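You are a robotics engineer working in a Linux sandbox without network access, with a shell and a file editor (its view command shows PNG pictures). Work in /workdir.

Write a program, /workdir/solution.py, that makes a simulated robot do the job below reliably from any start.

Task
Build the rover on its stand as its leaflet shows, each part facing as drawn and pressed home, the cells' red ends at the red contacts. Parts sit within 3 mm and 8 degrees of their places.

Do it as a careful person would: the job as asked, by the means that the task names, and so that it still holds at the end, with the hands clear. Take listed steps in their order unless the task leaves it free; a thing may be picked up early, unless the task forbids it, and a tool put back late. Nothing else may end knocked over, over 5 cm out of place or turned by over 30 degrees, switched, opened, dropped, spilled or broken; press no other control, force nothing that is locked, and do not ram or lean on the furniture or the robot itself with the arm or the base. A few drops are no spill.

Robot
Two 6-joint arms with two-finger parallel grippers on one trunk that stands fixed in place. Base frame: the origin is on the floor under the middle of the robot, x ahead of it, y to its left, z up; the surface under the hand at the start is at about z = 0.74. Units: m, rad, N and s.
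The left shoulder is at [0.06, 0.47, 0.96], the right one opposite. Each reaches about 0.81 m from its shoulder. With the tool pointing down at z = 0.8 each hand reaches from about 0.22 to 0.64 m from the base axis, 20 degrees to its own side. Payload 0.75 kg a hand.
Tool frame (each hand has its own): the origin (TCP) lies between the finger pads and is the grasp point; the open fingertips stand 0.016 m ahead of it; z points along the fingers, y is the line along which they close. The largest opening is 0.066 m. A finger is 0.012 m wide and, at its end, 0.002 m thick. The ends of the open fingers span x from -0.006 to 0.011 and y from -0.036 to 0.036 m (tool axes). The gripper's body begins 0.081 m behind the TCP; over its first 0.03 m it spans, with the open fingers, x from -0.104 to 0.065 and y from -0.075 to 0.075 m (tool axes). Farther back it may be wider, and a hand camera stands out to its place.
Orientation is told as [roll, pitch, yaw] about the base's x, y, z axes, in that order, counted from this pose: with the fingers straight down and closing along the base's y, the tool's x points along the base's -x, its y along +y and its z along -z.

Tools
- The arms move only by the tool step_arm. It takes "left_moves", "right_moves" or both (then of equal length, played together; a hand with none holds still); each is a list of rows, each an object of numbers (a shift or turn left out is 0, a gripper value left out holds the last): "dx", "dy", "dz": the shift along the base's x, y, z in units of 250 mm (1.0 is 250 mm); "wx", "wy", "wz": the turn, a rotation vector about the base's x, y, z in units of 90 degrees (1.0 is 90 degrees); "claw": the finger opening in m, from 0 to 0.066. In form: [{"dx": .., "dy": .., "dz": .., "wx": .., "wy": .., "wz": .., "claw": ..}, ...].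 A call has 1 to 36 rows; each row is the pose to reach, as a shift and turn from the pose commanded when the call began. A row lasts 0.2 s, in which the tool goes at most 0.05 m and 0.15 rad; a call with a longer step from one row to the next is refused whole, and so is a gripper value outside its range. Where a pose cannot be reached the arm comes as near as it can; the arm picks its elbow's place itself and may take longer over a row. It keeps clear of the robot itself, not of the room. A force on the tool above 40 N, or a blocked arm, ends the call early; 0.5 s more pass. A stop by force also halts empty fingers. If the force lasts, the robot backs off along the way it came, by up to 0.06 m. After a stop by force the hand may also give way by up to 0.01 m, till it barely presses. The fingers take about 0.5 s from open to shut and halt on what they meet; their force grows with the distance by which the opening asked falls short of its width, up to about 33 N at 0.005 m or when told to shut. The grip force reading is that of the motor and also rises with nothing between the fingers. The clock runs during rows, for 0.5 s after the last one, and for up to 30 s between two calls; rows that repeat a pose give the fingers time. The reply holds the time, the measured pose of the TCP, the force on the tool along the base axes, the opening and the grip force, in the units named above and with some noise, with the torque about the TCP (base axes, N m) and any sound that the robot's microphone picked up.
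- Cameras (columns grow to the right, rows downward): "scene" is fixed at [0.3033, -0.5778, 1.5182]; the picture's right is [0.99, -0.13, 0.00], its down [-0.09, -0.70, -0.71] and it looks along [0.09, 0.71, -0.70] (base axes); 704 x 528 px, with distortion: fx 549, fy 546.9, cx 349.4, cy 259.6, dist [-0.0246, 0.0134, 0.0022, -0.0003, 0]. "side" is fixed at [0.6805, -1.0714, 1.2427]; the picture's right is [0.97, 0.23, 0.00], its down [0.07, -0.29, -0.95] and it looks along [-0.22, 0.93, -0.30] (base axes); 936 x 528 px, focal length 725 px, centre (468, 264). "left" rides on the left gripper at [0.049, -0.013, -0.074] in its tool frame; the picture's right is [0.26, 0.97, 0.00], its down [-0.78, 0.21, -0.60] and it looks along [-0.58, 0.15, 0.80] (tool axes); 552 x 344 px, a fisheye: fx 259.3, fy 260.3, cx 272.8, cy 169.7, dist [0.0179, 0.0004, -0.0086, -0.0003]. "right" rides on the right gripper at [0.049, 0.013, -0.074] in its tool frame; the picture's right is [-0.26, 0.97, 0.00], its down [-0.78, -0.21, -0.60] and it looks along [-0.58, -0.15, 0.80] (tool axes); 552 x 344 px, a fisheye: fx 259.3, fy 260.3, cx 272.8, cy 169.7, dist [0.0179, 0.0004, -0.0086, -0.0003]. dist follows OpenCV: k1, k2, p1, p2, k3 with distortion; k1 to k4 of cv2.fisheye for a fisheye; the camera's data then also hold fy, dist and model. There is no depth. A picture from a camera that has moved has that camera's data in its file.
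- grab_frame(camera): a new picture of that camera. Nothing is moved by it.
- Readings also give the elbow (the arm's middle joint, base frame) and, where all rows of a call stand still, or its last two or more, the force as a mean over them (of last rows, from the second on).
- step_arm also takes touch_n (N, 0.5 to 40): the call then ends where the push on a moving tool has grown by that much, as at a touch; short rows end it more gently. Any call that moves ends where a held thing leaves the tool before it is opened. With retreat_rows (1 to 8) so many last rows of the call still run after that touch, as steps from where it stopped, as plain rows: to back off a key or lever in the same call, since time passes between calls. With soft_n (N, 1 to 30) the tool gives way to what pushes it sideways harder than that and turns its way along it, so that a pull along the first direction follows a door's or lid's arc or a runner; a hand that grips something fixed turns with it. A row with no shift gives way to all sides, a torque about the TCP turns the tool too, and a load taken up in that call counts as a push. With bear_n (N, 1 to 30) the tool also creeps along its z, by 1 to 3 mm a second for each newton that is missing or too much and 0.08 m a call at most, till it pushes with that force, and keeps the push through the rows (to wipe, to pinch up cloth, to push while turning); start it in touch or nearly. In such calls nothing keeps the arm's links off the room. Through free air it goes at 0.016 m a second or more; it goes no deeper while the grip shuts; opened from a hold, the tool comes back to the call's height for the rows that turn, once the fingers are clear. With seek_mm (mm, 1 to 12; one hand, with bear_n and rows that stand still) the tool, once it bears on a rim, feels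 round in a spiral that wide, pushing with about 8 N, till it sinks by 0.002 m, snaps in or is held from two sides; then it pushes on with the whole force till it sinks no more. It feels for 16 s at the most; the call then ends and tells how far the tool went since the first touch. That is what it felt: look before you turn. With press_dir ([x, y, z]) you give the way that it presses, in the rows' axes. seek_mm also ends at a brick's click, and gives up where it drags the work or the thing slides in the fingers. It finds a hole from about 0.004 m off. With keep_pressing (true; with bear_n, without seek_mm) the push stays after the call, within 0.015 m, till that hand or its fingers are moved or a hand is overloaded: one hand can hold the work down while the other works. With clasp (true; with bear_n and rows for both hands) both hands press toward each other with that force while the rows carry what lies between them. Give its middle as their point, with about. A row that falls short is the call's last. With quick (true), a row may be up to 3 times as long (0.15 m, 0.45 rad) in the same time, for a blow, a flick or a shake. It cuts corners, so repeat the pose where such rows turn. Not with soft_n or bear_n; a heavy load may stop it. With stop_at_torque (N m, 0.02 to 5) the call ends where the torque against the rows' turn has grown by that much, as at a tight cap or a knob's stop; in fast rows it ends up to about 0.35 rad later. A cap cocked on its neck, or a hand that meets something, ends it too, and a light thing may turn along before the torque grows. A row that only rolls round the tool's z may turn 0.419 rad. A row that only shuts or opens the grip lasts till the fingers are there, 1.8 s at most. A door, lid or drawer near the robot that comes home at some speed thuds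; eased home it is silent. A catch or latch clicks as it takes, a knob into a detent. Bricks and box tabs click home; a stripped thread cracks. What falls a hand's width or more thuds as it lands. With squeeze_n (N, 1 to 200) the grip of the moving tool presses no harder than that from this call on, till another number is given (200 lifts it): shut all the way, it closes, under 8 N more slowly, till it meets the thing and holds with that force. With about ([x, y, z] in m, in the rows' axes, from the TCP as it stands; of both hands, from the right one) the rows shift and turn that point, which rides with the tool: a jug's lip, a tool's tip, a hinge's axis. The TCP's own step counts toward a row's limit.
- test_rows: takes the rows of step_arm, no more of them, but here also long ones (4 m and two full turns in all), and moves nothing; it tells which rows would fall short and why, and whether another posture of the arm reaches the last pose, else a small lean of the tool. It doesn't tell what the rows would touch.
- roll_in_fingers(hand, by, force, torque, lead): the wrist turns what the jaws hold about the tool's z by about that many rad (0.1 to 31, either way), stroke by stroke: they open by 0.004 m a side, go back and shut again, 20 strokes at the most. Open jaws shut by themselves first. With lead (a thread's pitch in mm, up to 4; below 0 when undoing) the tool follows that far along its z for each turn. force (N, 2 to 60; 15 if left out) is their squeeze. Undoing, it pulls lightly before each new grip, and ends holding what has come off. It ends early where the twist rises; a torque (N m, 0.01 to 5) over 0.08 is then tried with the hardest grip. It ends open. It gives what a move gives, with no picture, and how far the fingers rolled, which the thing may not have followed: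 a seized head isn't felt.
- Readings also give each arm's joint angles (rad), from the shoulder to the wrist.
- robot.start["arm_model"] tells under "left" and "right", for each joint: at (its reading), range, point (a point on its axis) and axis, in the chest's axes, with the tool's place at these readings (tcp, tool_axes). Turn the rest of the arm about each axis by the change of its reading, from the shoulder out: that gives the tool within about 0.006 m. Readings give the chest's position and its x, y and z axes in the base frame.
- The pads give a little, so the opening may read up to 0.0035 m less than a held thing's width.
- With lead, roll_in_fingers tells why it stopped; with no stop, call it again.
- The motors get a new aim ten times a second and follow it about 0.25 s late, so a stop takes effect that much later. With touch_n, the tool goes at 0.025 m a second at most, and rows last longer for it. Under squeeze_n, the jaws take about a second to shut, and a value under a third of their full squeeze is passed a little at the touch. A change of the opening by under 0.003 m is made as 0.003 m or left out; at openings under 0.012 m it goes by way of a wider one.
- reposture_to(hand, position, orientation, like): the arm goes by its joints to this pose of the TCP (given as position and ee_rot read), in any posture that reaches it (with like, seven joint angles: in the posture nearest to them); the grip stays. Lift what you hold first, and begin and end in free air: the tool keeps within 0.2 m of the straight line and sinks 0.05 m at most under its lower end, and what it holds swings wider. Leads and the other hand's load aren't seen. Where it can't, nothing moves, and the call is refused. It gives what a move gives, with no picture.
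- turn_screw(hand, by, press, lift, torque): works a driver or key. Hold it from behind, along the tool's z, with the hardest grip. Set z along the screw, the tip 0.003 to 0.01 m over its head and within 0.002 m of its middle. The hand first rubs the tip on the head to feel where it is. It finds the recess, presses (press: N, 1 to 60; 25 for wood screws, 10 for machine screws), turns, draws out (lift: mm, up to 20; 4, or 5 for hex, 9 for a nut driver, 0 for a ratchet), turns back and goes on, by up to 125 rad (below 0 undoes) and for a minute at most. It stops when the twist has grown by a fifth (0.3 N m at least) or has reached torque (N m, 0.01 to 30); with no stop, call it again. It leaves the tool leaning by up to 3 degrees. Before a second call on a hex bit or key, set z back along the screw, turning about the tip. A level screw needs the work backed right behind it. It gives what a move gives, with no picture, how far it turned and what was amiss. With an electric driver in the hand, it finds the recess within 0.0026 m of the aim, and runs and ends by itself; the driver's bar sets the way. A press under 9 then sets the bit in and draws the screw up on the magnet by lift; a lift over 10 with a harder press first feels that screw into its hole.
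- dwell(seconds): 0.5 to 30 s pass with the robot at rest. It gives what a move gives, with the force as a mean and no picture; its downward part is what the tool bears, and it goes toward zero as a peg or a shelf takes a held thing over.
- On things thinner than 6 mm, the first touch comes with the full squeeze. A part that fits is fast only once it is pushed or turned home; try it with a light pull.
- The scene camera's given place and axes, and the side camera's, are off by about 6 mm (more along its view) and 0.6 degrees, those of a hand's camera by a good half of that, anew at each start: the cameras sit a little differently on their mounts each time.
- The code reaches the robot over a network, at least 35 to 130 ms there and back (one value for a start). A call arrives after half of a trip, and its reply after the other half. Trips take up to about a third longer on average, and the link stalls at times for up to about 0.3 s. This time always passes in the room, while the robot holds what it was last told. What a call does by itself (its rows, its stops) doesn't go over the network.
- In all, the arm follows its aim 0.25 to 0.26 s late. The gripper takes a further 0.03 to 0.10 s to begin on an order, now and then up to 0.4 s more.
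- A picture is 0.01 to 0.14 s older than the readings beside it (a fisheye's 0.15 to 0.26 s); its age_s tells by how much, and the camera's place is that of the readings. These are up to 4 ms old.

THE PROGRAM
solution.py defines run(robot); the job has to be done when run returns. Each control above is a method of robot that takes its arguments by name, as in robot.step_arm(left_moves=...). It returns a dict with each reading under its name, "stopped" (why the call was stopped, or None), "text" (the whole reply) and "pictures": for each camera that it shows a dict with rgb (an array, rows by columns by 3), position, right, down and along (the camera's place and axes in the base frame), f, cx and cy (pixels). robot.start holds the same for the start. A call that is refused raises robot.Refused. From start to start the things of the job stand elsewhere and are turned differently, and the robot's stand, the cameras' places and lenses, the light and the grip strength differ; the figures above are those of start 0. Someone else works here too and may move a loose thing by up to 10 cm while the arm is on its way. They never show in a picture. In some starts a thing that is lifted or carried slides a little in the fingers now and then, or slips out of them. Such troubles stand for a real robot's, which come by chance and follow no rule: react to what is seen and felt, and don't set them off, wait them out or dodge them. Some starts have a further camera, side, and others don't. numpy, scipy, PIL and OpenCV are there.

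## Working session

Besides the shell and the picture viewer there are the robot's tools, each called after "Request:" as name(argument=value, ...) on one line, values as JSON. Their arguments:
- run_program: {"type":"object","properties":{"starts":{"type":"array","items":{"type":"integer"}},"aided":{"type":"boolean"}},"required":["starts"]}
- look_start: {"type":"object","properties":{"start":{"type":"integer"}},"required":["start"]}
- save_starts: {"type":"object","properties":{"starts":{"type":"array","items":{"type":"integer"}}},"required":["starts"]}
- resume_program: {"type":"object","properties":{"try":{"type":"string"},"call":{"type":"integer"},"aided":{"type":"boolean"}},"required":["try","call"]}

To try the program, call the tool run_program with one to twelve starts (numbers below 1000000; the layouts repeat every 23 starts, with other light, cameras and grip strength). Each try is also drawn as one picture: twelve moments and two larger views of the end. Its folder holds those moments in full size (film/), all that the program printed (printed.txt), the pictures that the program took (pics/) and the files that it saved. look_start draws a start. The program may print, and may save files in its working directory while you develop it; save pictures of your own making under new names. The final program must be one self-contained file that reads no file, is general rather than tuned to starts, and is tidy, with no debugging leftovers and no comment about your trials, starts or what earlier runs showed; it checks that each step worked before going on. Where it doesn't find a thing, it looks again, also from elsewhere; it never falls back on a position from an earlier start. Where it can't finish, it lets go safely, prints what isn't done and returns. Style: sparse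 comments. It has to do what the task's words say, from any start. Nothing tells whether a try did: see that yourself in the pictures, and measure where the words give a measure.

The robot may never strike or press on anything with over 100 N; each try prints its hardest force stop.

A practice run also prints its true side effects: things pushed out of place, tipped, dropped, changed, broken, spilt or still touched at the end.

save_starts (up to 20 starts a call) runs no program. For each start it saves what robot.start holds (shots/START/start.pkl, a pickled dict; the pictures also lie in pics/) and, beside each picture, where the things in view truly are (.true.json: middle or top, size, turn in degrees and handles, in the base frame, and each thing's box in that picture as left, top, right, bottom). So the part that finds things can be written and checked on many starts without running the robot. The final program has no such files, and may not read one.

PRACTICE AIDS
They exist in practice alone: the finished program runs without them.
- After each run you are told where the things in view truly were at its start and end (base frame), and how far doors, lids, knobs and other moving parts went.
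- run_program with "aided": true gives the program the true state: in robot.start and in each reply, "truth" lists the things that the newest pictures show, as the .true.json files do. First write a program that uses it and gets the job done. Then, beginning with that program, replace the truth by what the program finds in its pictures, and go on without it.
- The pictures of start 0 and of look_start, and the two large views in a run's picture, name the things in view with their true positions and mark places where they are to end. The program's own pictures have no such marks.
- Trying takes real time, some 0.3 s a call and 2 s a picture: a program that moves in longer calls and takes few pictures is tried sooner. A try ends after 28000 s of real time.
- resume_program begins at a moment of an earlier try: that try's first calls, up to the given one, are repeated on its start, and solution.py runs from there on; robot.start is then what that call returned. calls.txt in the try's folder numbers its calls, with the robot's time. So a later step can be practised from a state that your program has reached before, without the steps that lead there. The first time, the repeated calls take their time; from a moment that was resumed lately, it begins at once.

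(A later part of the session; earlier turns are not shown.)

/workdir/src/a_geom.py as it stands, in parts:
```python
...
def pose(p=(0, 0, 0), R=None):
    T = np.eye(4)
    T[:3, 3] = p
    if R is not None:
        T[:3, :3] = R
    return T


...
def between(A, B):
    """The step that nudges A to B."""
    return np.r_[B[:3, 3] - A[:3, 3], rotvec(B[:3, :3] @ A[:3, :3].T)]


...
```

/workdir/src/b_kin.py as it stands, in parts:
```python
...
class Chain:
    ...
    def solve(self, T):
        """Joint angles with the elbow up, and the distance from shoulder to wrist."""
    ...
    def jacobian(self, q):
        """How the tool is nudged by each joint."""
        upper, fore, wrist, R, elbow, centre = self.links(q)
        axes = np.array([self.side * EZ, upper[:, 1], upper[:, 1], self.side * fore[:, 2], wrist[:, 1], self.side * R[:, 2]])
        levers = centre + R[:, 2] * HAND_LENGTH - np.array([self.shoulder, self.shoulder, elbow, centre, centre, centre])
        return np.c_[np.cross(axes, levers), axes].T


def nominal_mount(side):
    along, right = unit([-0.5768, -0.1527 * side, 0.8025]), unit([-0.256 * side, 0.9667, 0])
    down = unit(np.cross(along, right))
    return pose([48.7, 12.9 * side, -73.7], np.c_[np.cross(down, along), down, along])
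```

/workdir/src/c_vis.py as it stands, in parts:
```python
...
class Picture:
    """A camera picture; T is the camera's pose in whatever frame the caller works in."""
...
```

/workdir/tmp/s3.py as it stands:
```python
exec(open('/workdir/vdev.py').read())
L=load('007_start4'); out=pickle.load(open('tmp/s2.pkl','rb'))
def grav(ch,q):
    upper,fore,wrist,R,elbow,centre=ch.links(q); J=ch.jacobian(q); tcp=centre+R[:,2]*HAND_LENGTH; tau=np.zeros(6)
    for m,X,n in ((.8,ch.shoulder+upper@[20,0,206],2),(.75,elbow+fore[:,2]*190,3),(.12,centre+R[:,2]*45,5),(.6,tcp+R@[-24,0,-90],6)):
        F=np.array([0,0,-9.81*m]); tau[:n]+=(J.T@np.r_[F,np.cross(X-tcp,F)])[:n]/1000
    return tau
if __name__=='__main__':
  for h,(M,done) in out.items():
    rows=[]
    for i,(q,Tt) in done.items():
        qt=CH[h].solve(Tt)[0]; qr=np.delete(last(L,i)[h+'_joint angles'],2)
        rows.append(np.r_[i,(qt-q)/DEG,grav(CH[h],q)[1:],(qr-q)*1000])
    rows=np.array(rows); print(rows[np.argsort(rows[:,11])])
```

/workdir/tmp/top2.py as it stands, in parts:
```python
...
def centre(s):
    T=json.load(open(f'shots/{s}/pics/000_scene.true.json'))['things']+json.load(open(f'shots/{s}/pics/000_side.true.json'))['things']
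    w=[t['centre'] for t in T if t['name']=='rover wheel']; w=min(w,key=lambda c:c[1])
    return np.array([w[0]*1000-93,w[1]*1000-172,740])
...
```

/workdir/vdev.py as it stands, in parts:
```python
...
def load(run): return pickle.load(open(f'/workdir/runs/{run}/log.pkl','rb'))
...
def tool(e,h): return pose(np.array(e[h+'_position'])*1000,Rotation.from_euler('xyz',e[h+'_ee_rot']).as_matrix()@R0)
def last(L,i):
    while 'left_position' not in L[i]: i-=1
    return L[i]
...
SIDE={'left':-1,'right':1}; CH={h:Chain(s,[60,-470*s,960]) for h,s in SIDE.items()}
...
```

View /workdir/tmp/a.png

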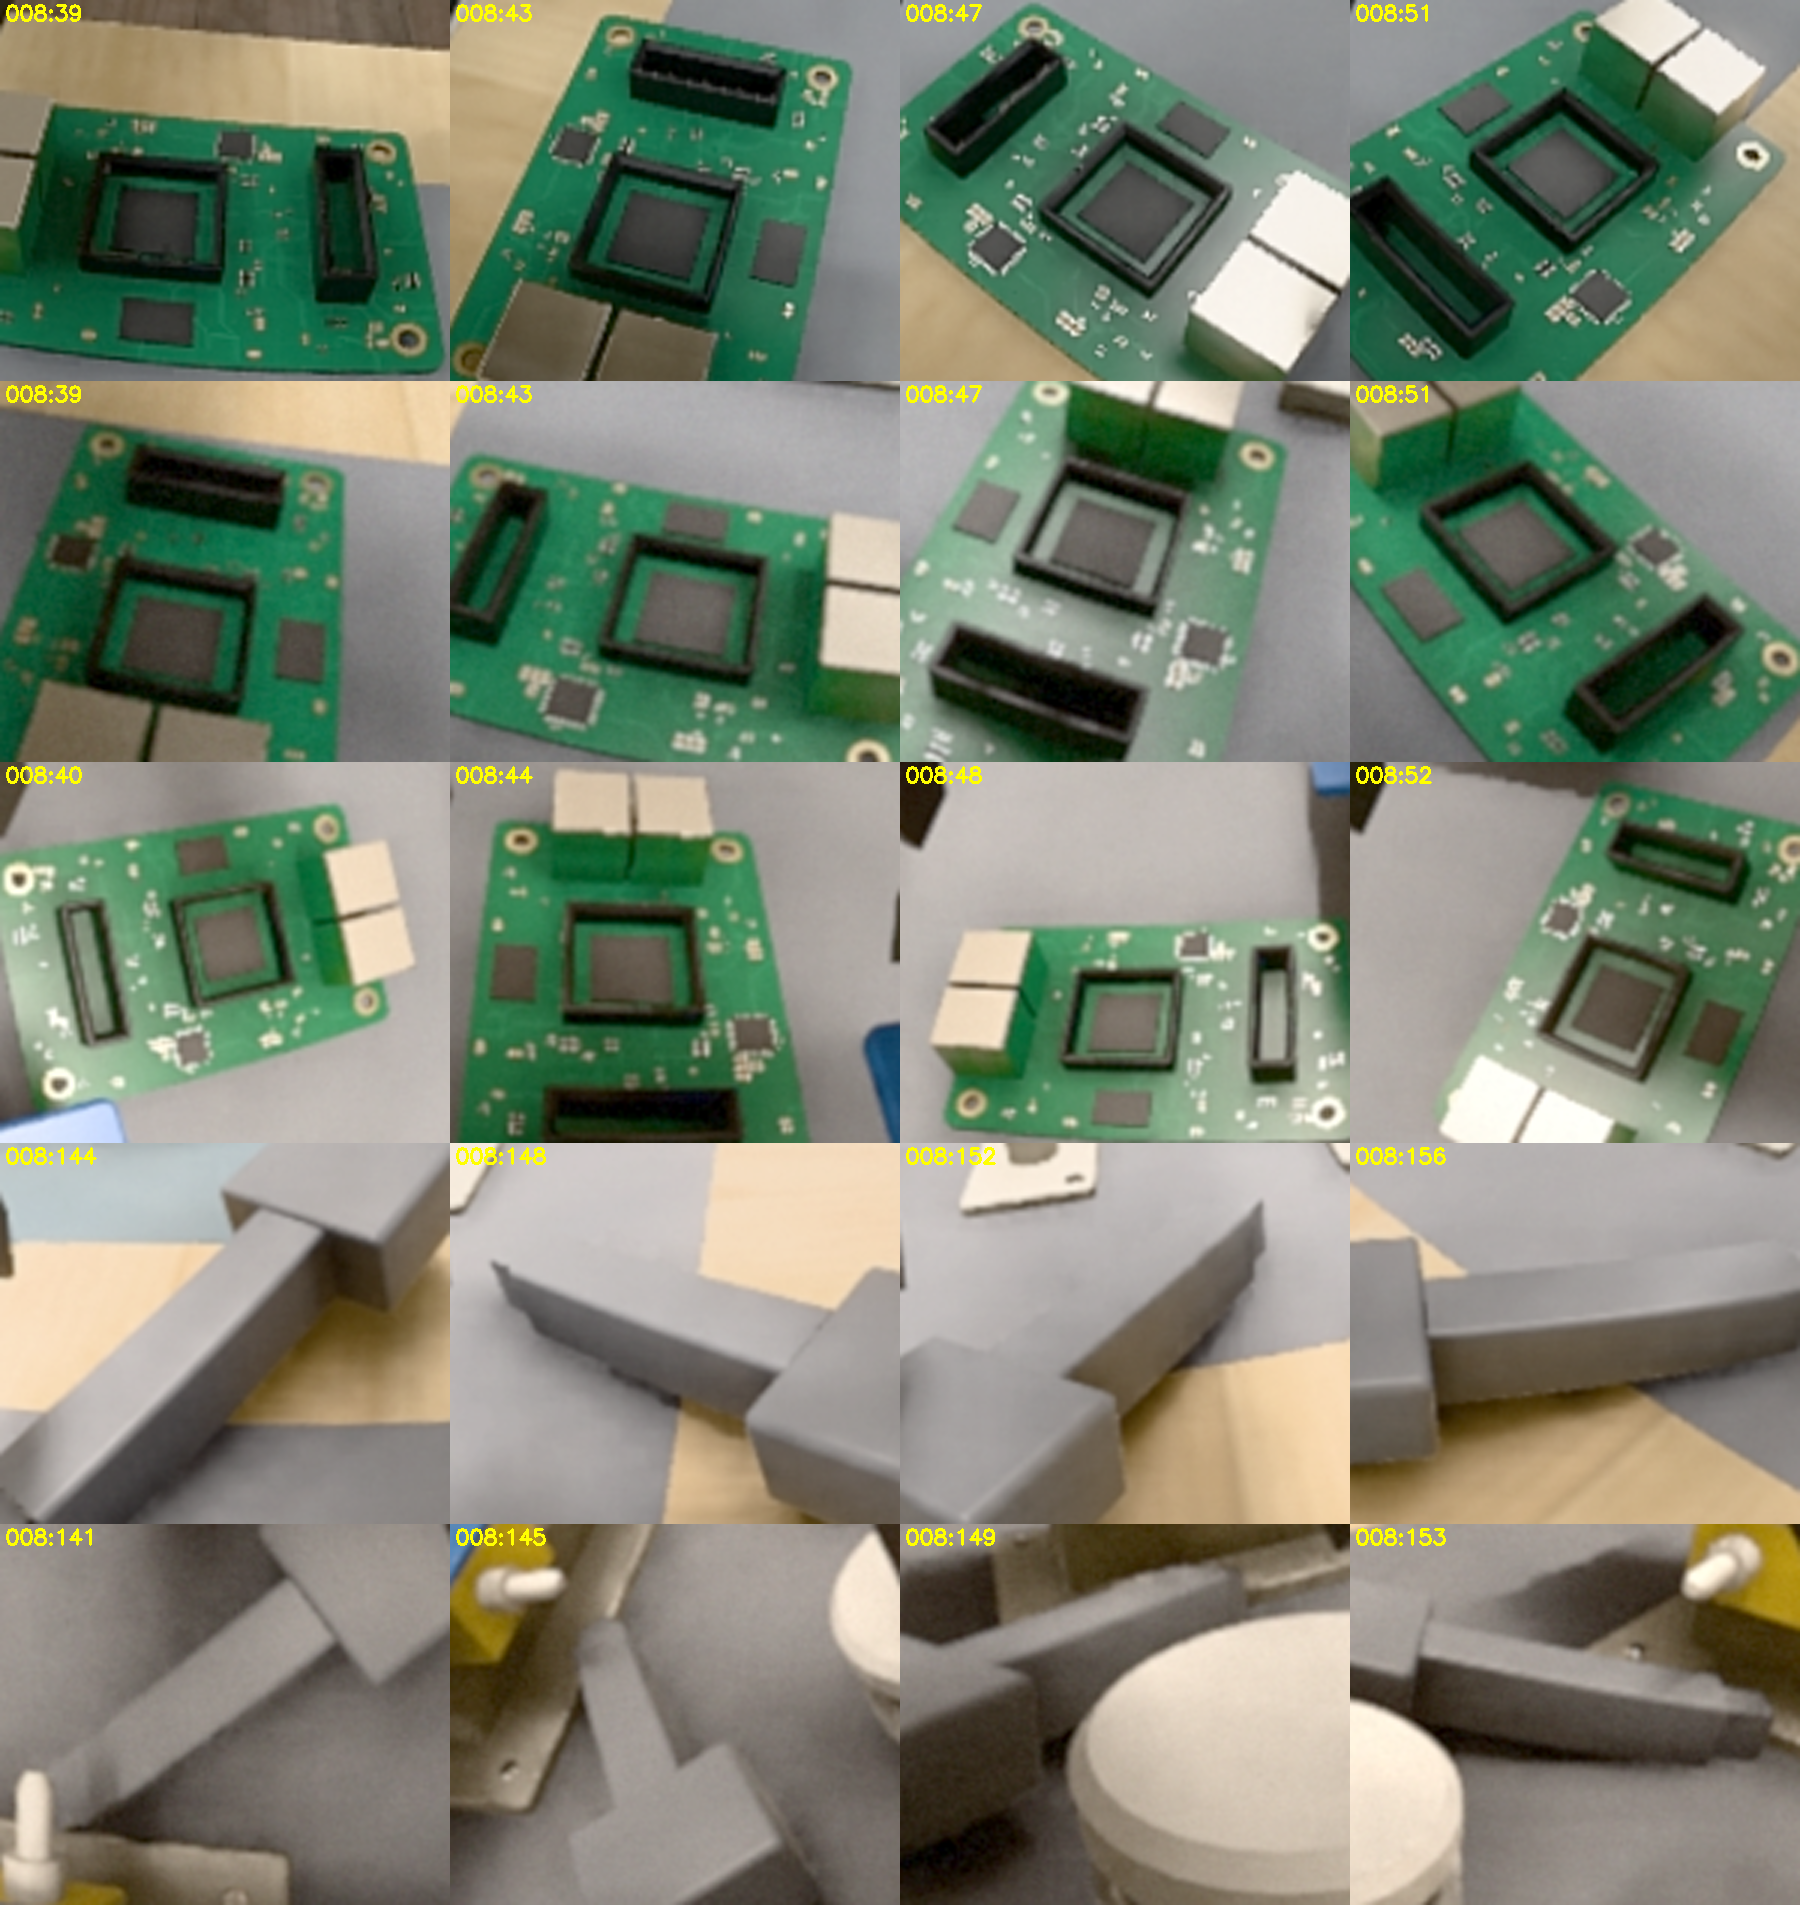

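View /workdir/tmp/b.png

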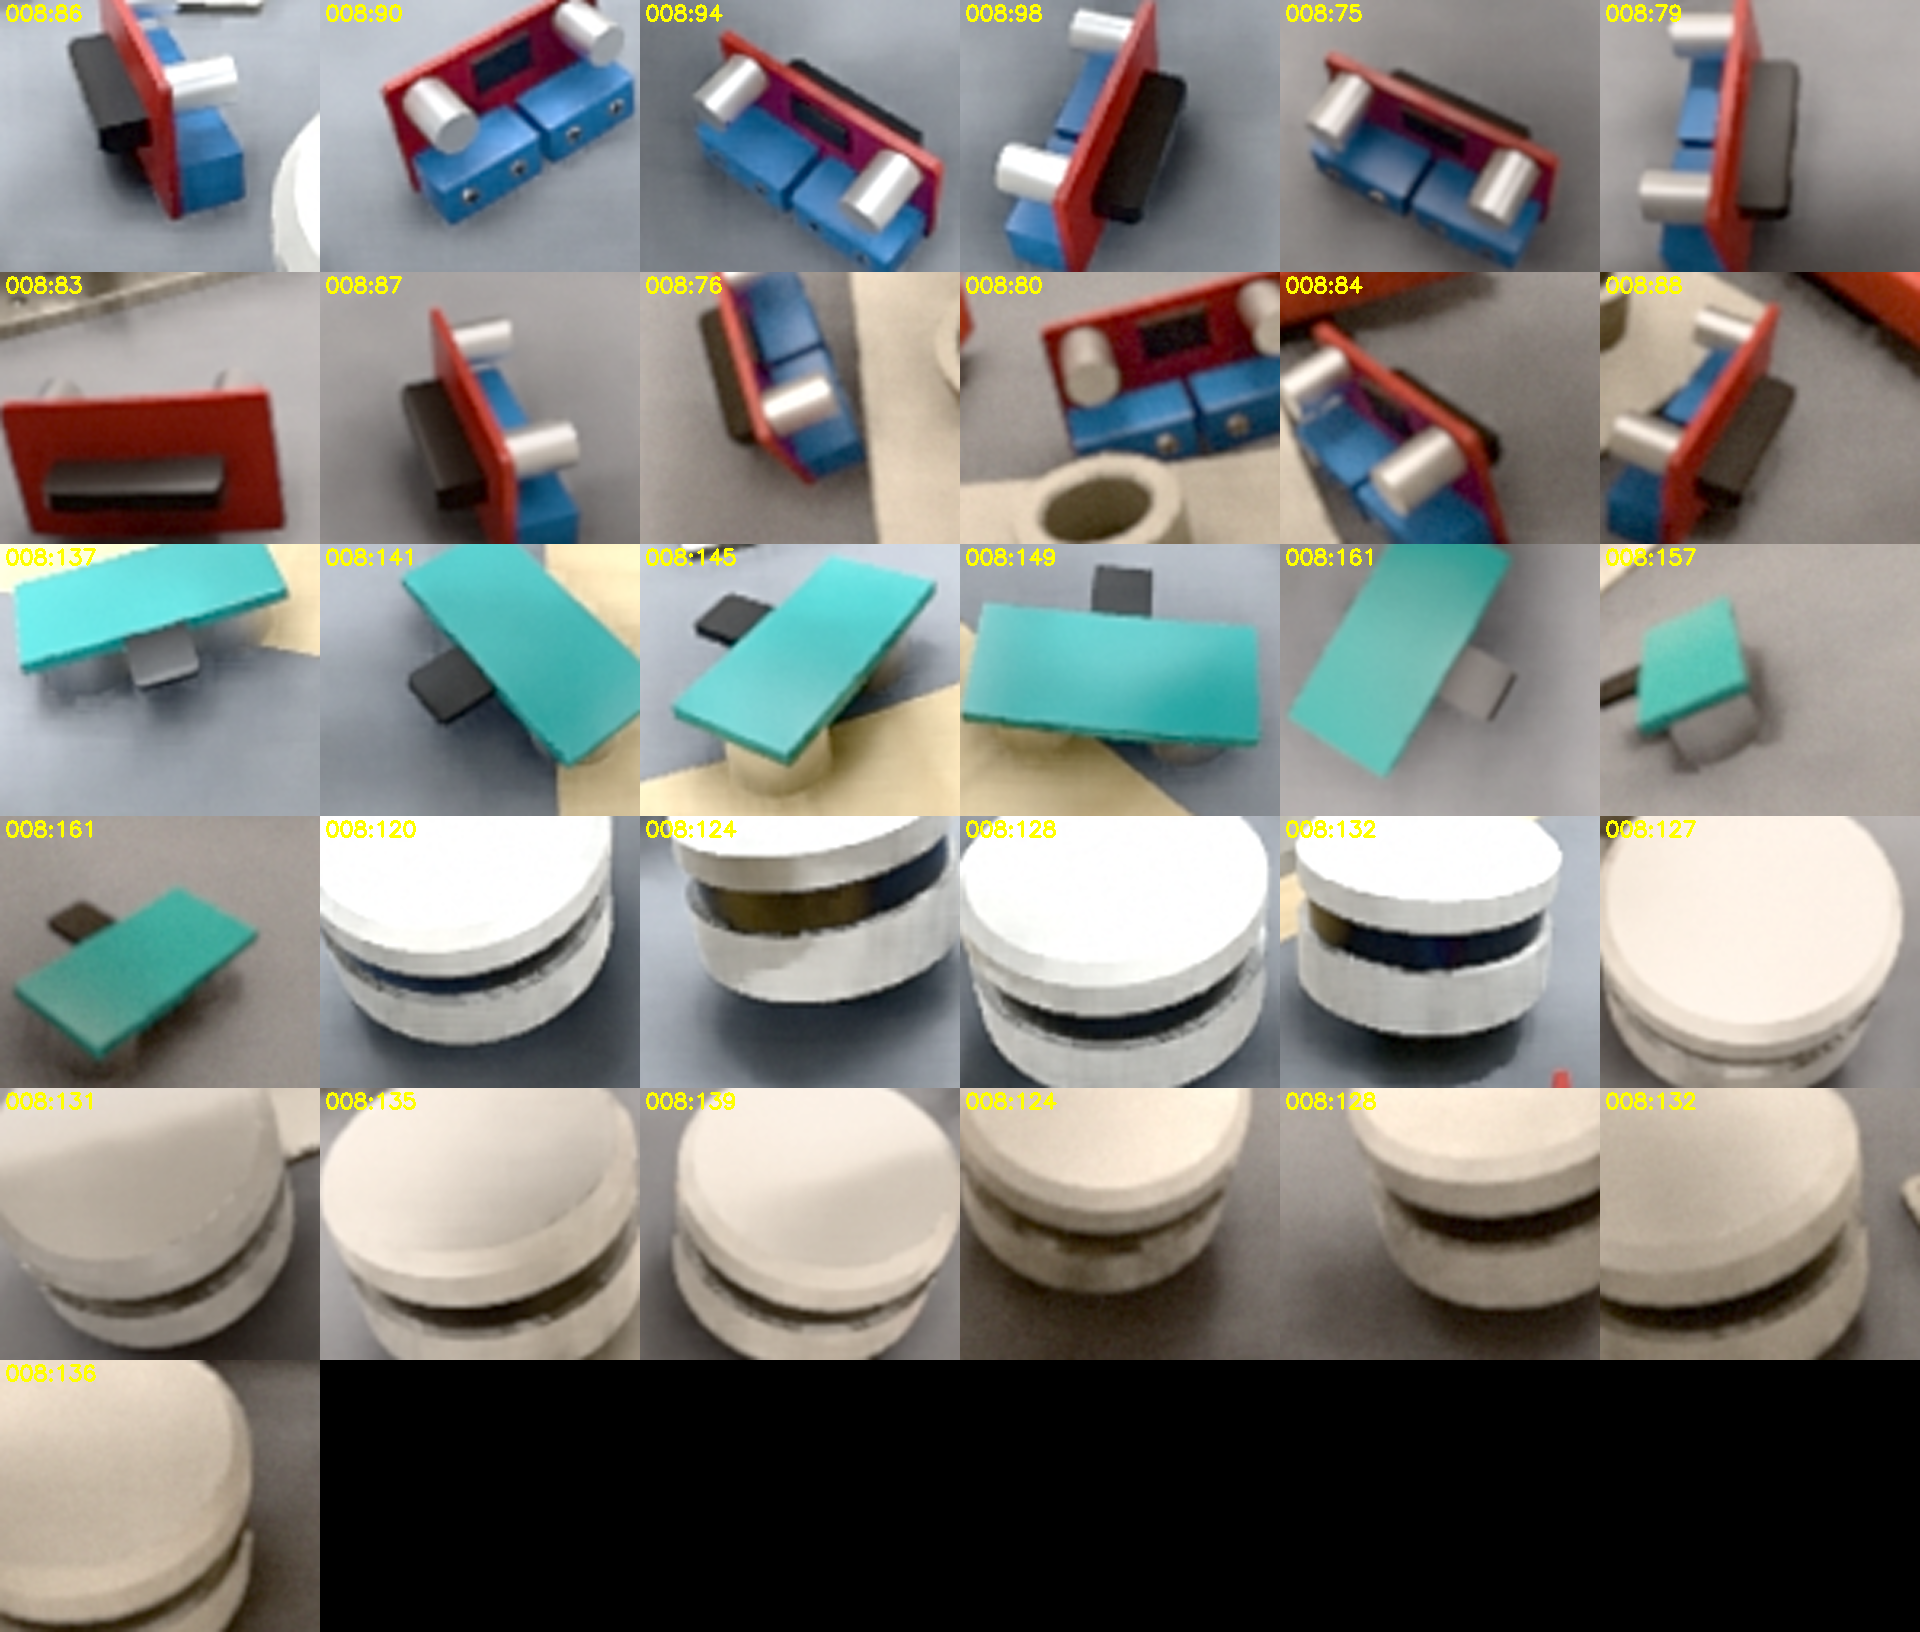

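View /workdir/tmp/c.png

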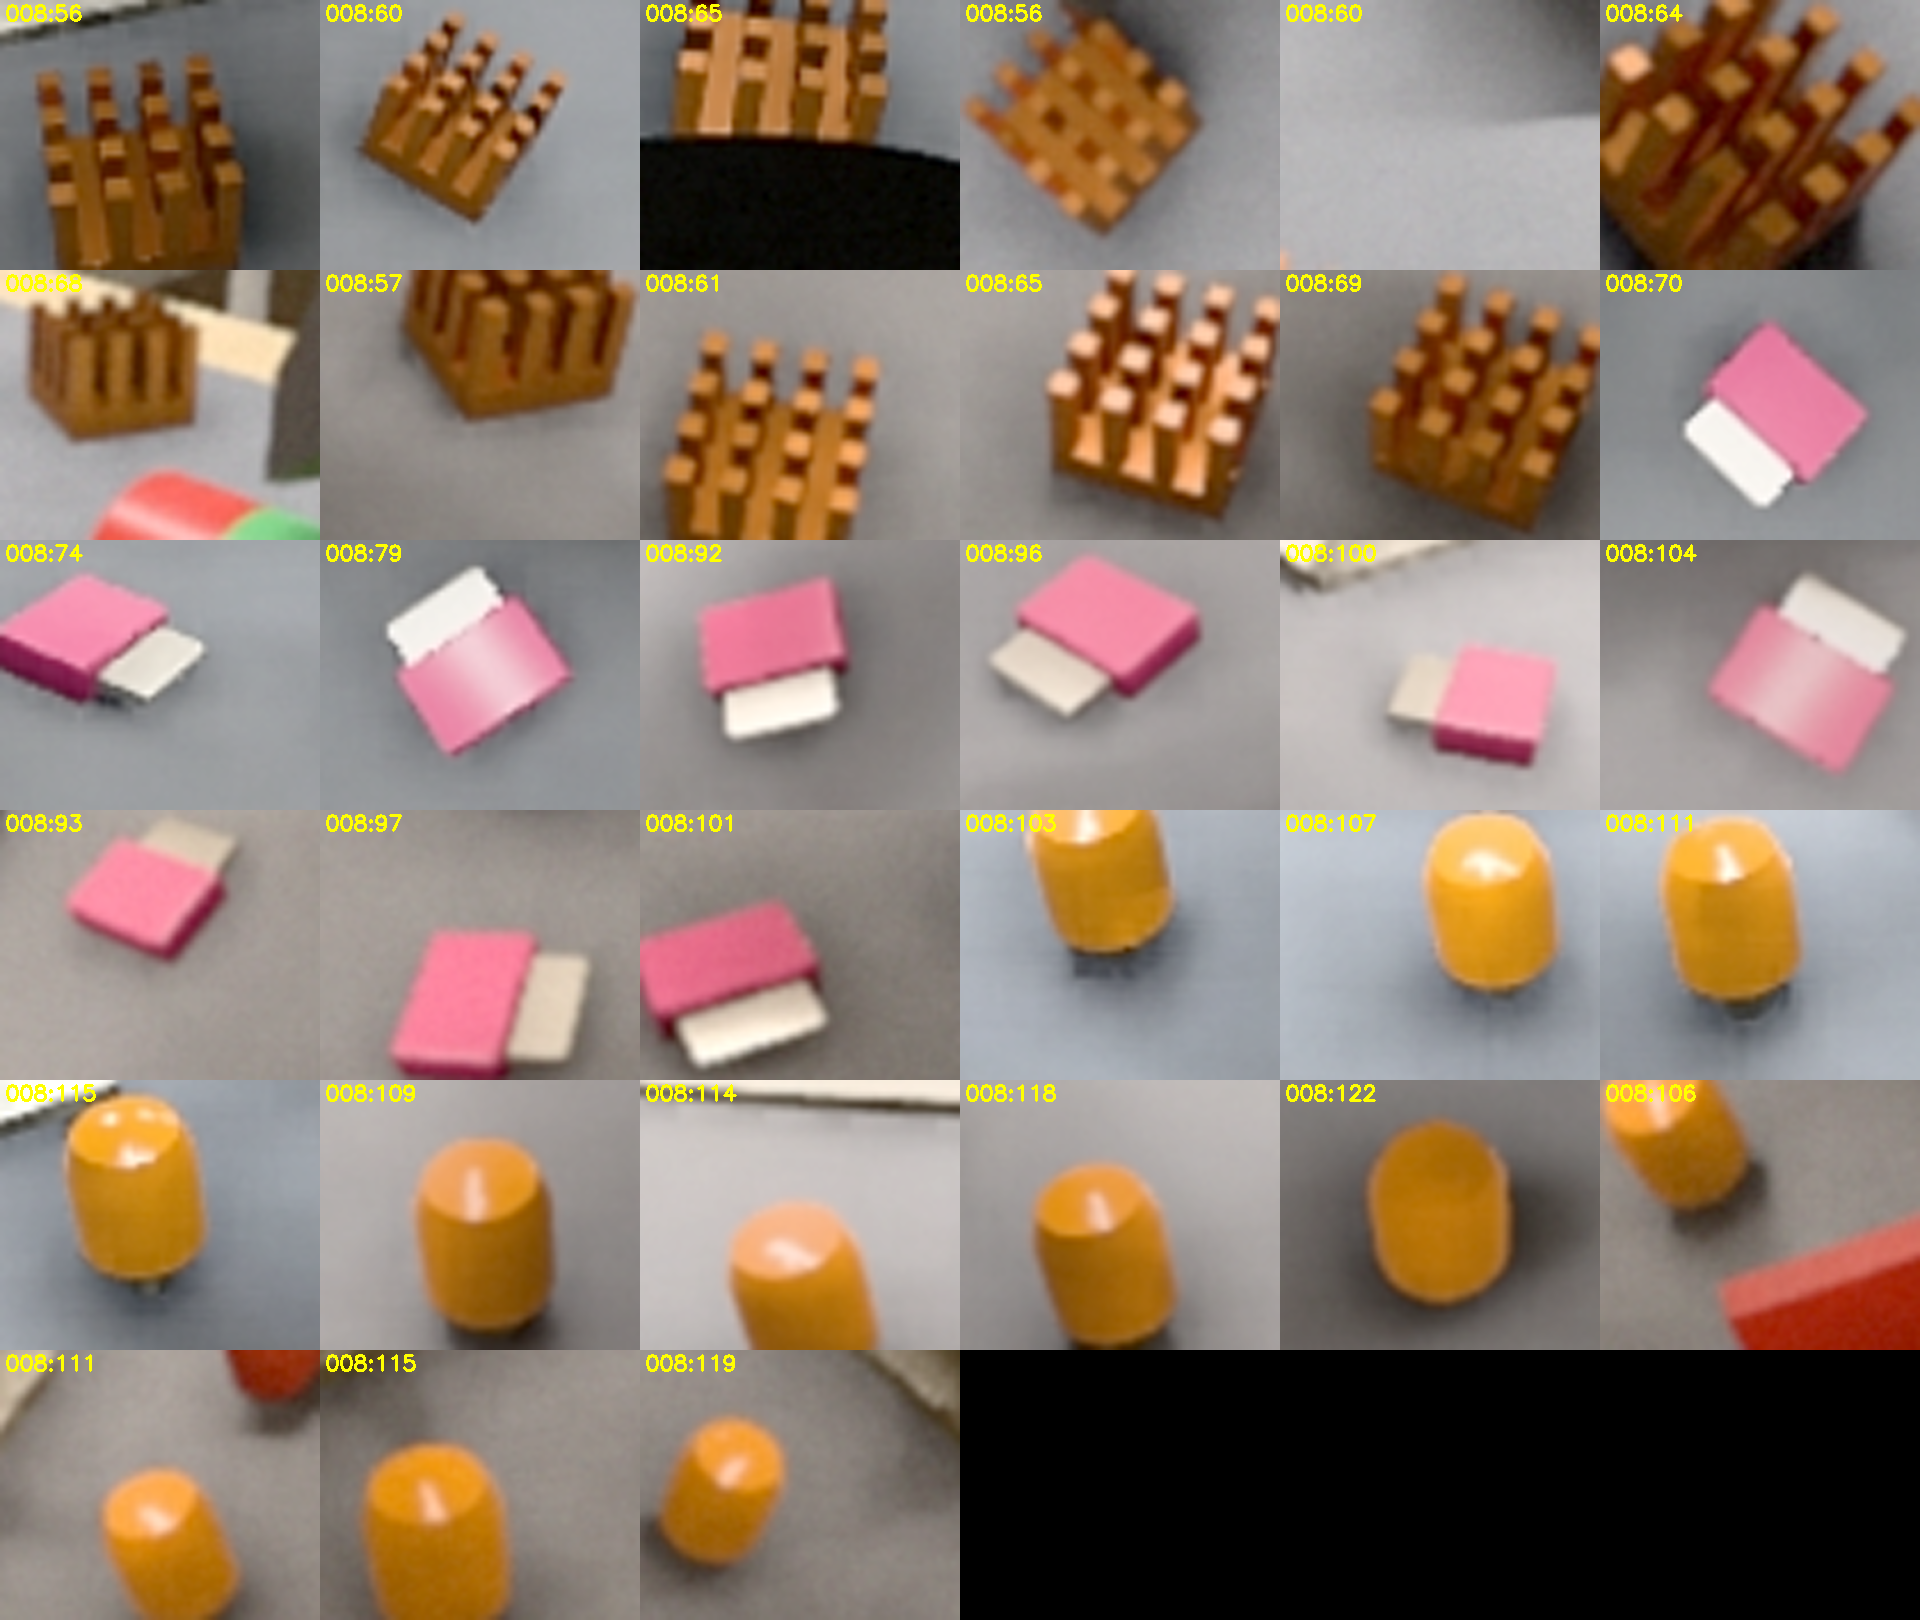

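```bash
cd /workdir && cat > tmp/t2.py <<'E'
exec(open('/workdir/tmp/top2.py').read().split("if __name__")[0])
import collections
D=collections.defaultdict(list)
for s in range(23):
    c=centre(s); T={}
    for cam in ('scene','side','left','right'):
        try:
            for t in json.load(open(f'shots/{s}/pics/000_{cam}.true.json'))['things']: T[(t['name'],tuple(t['centre']))]=t
        except FileNotFoundError: pass
    for t in T.values():
        p=np.array(t['centre'])*1000-c
        D[t['name']].append(f"{s}:{p[0]:.0f},{p[1]:.0f},{p[2]:.0f}/{t['tilt']}")
print([(s,centre(s)[:2].round().astype(int).tolist()) for s in range(23)])
for k,v in D.items():
    if 'wheel' in k or 'cell' in k: continue
    print(k,' '.join(v))
E
python tmp/t2.py; ls runs/00[4567]*/pics | head -60
```

```text
[(0, [462, 129]), (1, [462, -21]), (2, [462, 29]), (3, [462, -21]), (4, [412, -71]), (5, [462, 29]), (6, [412, -171]), (7, [462, -71]), (8, [412, 29]), (9, [462, -21]), (10, [462, -21]), (11, [462, -21]), (12, [462, 129]), (13, [462, 29]), (14, [462, -21]), (15, [462, 79]), (16, [462, -21]), (17, [462, 29]), (18, [462, 29]), (19, [462, 79]), (20, [462, -121]), (21, [462, -21]), (22, [462, -21])]
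rover computer 0:-55,323,15/14 1:-15,258,15/14 2:-6,110,8/0 3:2,260,13/7 4:-107,260,16/11 5:-37,292,18/0 6:-9,348,8/0 7:-2,353,8/0 8:151,58,8/0 9:-116,345,8/0 10:-163,264,8/0 11:2,210,8/0 12:-50,361,8/0 13:90,389,8/0 14:-124,282,15/9 15:-85,310,16/10 16:-9,299,14/8 17:-4,366,8/0 18:231,355,8/0 19:-63,381,8/0 20:-31,357,8/0 21:6,298,8/0 22:-154,345,8/0
rover heat sink 0:13,-70,8/0 1:-96,329,8/0 2:10,-87,8/0 3:175,147,8/0 4:20,155,8/0 5:212,303,8/0 6:-114,77,8/0 7:-146,33,8/0 8:-4,355,8/0 9:5,376,8/0 10:-181,91,8/0 11:51,109,8/0 12:-168,84,8/0 13:-4,207,8/0 14:-150,-15,8/0 15:165,295,8/0 16:6,-72,8/0 17:-74,76,8/0 18:42,354,8/0 19:81,112,8/0 20:46,-99,8/0 21:-129,304,8/0 22:173,-21,8/0
motor board 0:-50,-106,12/93 1:15,-68,12/93 2:167,31,12/93 3:-135,-94,12/93 4:250,-307,12/93 5:-42,-94,12/93 6:-59,-123,12/93 7:-159,-349,12/93 8:142,-154,12/93 9:63,-218,12/93 10:-149,33,12/93 11:-12,96,12/93 12:-40,-99,12/93 13:-24,-337,9/36 14:-55,-74,12/93 15:-15,137,12/93 16:-164,-311,12/93 17:279,-259,12/93 18:141,51,12/93 19:-103,-140,12/93 20:31,134,12/93 21:8,-75,12/93 22:149,-273,12/93
rover fuse 0:11,-354,3/90 1:-13,104,3/90 2:-147,73,3/90 3:61,-220,3/90 4:5,-366,3/90 5:42,-96,3/90 6:193,-163,3/90 7:48,-128,3/90 8:196,-226,3/90 9:270,-228,3/90 10:-96,-137,3/90 11:130,-337,6/111 12:-11,-115,4/98 13:-152,1,3/90 14:191,-116,3/90 15:-65,-326,3/90 16:184,-390,3/90 17:132,94,3/90 18:47,-304,3/90 19:185,73,3/90 20:-159,-92,3/90 21:11,86,3/90 22:89,-430,3/90
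rover lamp 0:-160,-64,12/0 0:177,-348,12/0 1:155,19,12/0 1:122,-406,12/0 2:-60,-95,12/0 2:63,-388,12/0 3:-165,-365,12/0 3:46,-347,12/0 4:106,-270,16/0 4:160,-268,12/0 5:197,-258,12/0 5:67,-148,7/90 6:-70,-279,12/0 6:86,-191,16/0 7:-102,83,12/0 7:217,-294,12/0 8:46,-90,12/0 8:13,-107,12/0 9:-153,-193,12/0 9:54,-163,12/0 10:48,-233,12/0 10:154,-76,12/0 11:166,-182,12/0 11:-57,-109,12/0 12:-56,-244,12/0 12:223,-261,12/0 13:201,-236,12/0 13:25,-357,12/0 14:167,-42,12/0 14:-182,-135,12/0 15:162,-167,12/0 15:204,-353,12/0 16:162,-233,12/0 16:74,-214,12/0 17:57,-265,12/0 17:-68,-105,12/0 18:-133,-130,12/0 18:-34,-206,12/0 19:-56,-187,12/0 19:171,-185,12/0 20:234,-283,12/0 20:-185,-134,12/0 21:37,-331,12/0 21:-179,-139,12/0 22:181,-329,12/0 22:68,-382,12/0
laser scanner 0:-174,34,18/0 1:-90,-96,18/0 2:-169,-213,18/0 3:-7,125,18/0 4:-116,-109,18/0 5:157,-123,18/0 6:69,-112,18/0 7:-73,-218,17/37 8:-53,-142,18/0 9:-76,-117,18/0 10:174,-206,18/0 11:-108,-104,18/0 12:-150,-272,18/0 13:-131,-338,18/0 14:-121,-304,18/0 15:104,102,18/0 16:229,-297,18/0 17:82,-168,22/0 18:37,-97,18/0 19:-152,-95,18/0 20:-160,78,18/0 21:65,-207,18/0 22:-80,-93,18/0
camera mast 0:-23,-253,11/85 1:180,113,9/82 2:-43,-282,11/85 3:191,0,9/82 4:-82,-353,9/82 5:-118,-358,9/82 6:24,-399,9/82 7:229,-225,9/82 8:-69,-76,9/82 9:70,-80,9/82 10:215,-399,9/82 11:-24,-422,9/82 12:-126,-177,9/82 13:171,28,9/82 14:-25,-344,11/84 15:160,-261,9/82 16:-78,-320,9/82 17:-92,-214,16/94 18:155,-103,11/84 19:134,-17,11/85 20:-60,-119,9/82 21:-20,-156,11/85 22:-115,-264,9/82
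range sensor 0:-138,-173,7/90 1:214,-211,7/90 2:136,-175,17/166 3:167,-77,7/90 4:-48,-274,7/90 5:131,-326,11/98 6:251,-250,7/90 7:-162,-287,7/90 8:251,-224,7/90 9:154,42,7/90 10:-96,-343,7/90 11:-76,-171,7/90 12:136,-152,10/94 13:127,-247,10/88 14:31,-118,7/90 15:169,63,7/90 16:167,-137,7/90 17:199,-299,7/90 18:-28,-382,7/90 19:86,-385,7/90 20:30,-288,9/81 21:-153,-356,7/90 22:-96,-349,7/90
rover bumper 0:-132,-308,10/0 1:-17,-403,10/0 2:-71,-370,10/0 3:81,-138,14/0 4:-51,-163,10/0 5:-121,-69,10/0 6:150,-78,10/0 7:-161,-194,10/0 8:130,-96,10/0 9:141,-200,12/9 10:-133,-162,10/180 11:-141,-305,10/0 12:-141,-71,10/0 13:57,-121,6/90 14:34,-218,13/176 15:-120,-110,10/0 16:-164,5,10/0 17:-171,-55,10/0 18:-134,70,10/0 19:218,-312,10/0 20:128,-70,10/0 21:-155,-53,10/0 22:-158,-34,10/0
runs/004_start0/pics:
000_left.json
000_left.png
000_right.json
000_right.png
000_scene.json
000_scene.png
000_side.json
000_side.png
003_left.json
003_left.png
006_left.json
006_left.png
008_left.json
008_left.png
010_left.json
010_left.png
012_left.json
012_left.png
015_left.json
015_left.png
017_left.json
017_left.png
019_left.json
019_left.png
021_left.json
021_left.png
024_left.json
024_left.png
025_scene.json
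025_scene.png
028_left.json
028_left.png
030_left.json
030_left.png
033_left.json
033_left.png
035_left.json
035_left.png
038_left.json
038_left.png
040_left.json
040_left.png
041_scene.json
041_scene.png
042_side.json
042_side.png

runs/005_start0/pics:
000_left.json
000_left.png
000_right.json
000_right.png
000_scene.json
000_scene.png
000_side.json
000_side.png
003_left.json
003_left.png
006_left.json
```

```bash
cd /workdir && cat > tmp/sag.py <<'E'
__name__='x'; exec(open('/workdir/tmp/s3.py').read())
for run in ('007_start4','008_start6','008_start8','008_start19'):
  L=load(run)
  for h in ('left','right'):
    ch=CH[h]; X=[];Y=[]; pq=None; bad=False
    for k,e in enumerate(L):
        if e['tag']!='move '+h: continue
        if 'reach' in e['text'] or e['stopped']: break
        C=pose(e['cmd'][h][0]*1000,e['cmd'][h][1]); qc=ch.solve(C)[0]; qr=ch.solve(tool(e,h))[0]
        if pq is not None and k+1<len(L) and L[k+1]['tag'].startswith('pic'):
            J=ch.jacobian(qc); Ji=np.linalg.inv(J); s=np.clip((qc-pq)/.03,-1,1)
            off=Ji@np.block([[np.eye(3),np.zeros((3,3))],[np.zeros((3,3)),C[:3,:3]*.003]])
            X.append(np.c_[np.diag(s),np.diag(grav(ch,qc))[:,1:],off]*[[1]]); Y.append(qc-qr)
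        pq=qc
    if len(X)<8: continue
    A=np.vstack(X); y=np.concatenate(Y); x=np.linalg.solve(A.T@A+np.diag([1e-3]*11+[1e-7]*6),A.T@y)
    print(run,h,len(X),'d',x[:6]*1e3,'sag',x[6:11]*1e3,'off',x[11:],'res',(y-A@x).reshape(-1,6).std(0)*1e3)
L=load('007_start4')
for h in ('left','right'):
  D=[between(tool(last(L,i),h)@nominal_mount(SIDE[h]),Picture(e['pictures'][h]).T) for i,e in enumerate(L) if h in e['pictures']]
  print(np.mean(D,0)*[1,1,1,1e3,1e3,1e3],np.std(D,0)*[1,1,1,1e3,1e3,1e3])
e=[e for e in L if 'left' in e['pictures']][0]; print({k:v for k,v in e['pictures']['left'].items() if k!='rgb'}); print(L[5]['text'])
E
python tmp/sag.py
```

```text
007_start4 left 26 d [ 0.94 17.12 10.38  3.29  5.67  3.72] sag [ -2.19  -3.24  -4.24  -7.06 -54.25] off [-0.27  1.71 -8.71 -6.4   2.52  0.32] res [2.19 5.66 3.68 3.96 2.63 4.66]
007_start4 right 11 d [ 0.36 15.56  4.59  1.85  4.16  3.07] sag [  -3.01   -0.71   -8.99  -14.4  -115.3 ] off [-0.24  1.63 -6.04  4.4   3.41 -0.05] res [2.44 4.19 4.39 4.71 2.93 5.03]
008_start6 left 13 d [ 0.   38.61  4.88  9.46 16.09  7.98] sag [ -3.5   -3.25  -1.04  10.34 -49.13] off [-1.68  1.4  -1.53 -5.54  4.01  0.37] res [2.69 5.2  6.83 2.84 2.95 5.41]
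008_start6 right 22 d [3.47 6.79 2.27 4.28 5.36 3.21] sag [ -1.94  -0.17   6.58  -6.23 -84.76] off [ 0.24  0.94 -6.14  4.04  4.07 -0.72] res [2.06 3.24 4.45 3.68 2.7  3.4 ]
008_start8 left 16 d [  0.   -14.21   3.88  -7.16  -4.51  -2.42] sag [ -0.04  -1.16 -32.78  -9.38  25.11] off [  0.08   0.53 -10.53  -3.49   5.94   0.32] res [3.44 5.32 6.48 4.81 4.19 7.84]
008_start8 right 22 d [5.12 2.52 8.44 6.74 8.04 7.02] sag [ -2.08   1.16 -10.9    5.27 -68.23] off [ 1.56 -0.12 -8.32  5.74  4.12 -0.98] res [ 2.63  6.89 11.86  5.55  7.    4.65]
008_start19 left 18 d [ 0.   16.87 -6.81  5.7   8.32  6.29] sag [ -3.19   4.09  -1.12  -3.09 -34.33] off [-0.17 -0.12 -4.55 -0.91  4.67  0.7 ] res [2.17 3.88 5.1  4.47 3.96 5.16]
008_start19 right 21 d [13.69 10.47  3.14  5.26  6.34  3.39] sag [-2.59  0.66 -8.89 -7.58  9.33] off [  1.06   0.44 -10.08   6.18   4.01  -0.19] res [1.55 4.1  6.09 2.7  3.74 4.71]
[-0.56 -0.7   0.2   0.12 -0.22 -1.19] [0.18 0.21 0.18 0.59 0.63 0.68]
[-0.31 -0.48  0.04  0.   -0.05 -1.25] [0.22 0.23 0.18 0.65 0.77 0.63]
{'position': array([0.55, 0.15, 0.91]), 'right': array([-0.07,  0.98, -0.2 ]), 'down': array([0.06, 0.21, 0.98]), 'along': array([ 1.  ,  0.05, -0.08]), 'f': 259.3, 'cx': 272.8, 'cy': 169.7, 'fy': 260.3, 'dist': array([ 0.02,  0.  , -0.01, -0.  ]), 'model': 'fisheye', 'age_s': 0.197}
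t: 11.2
left_position: [0.3017, 0.4186, 1.0067]
left_ee_rot: [-0.015, 0.0, 0.0]
left_ft_force: [1.7, -0.7, 0.8]
left_torque: [0.02, -0.11, 0.01]
left_finger_gap: 0.066
left_grasp_force: 0.1
left_joint angles: [0.197, -0.354, 0.0, 2.112, 0.016, 1.382, 0.194]
left_elbow: [0.0131, 0.4789, 1.2621]
right_position: [0.2989, -0.4511, 1.002]
right_ee_rot: [0.007, 0.009, 0.002]
right_ft_force: [1.1, 0.5, 0.6]
right_torque: [-0.03, 0.04, -0.03]
right_finger_gap: 0.066
right_grasp_force: 0.1
right_joint angles: [0.073, -0.368, 0.0, 2.14, 0.007, 1.381, 0.07]
right_elbow: [0.007, -0.4741, 1.2611]
left joints allow a turn about the tool's z of: [3.142, -2.793]
chest position: [-0.0001, 0.0, 0.9599]
chest axes: [[1.0, 0.0, 0.0], [0.0, 1.0, 0.0], [0.0, 0.0, 1.0]]
```

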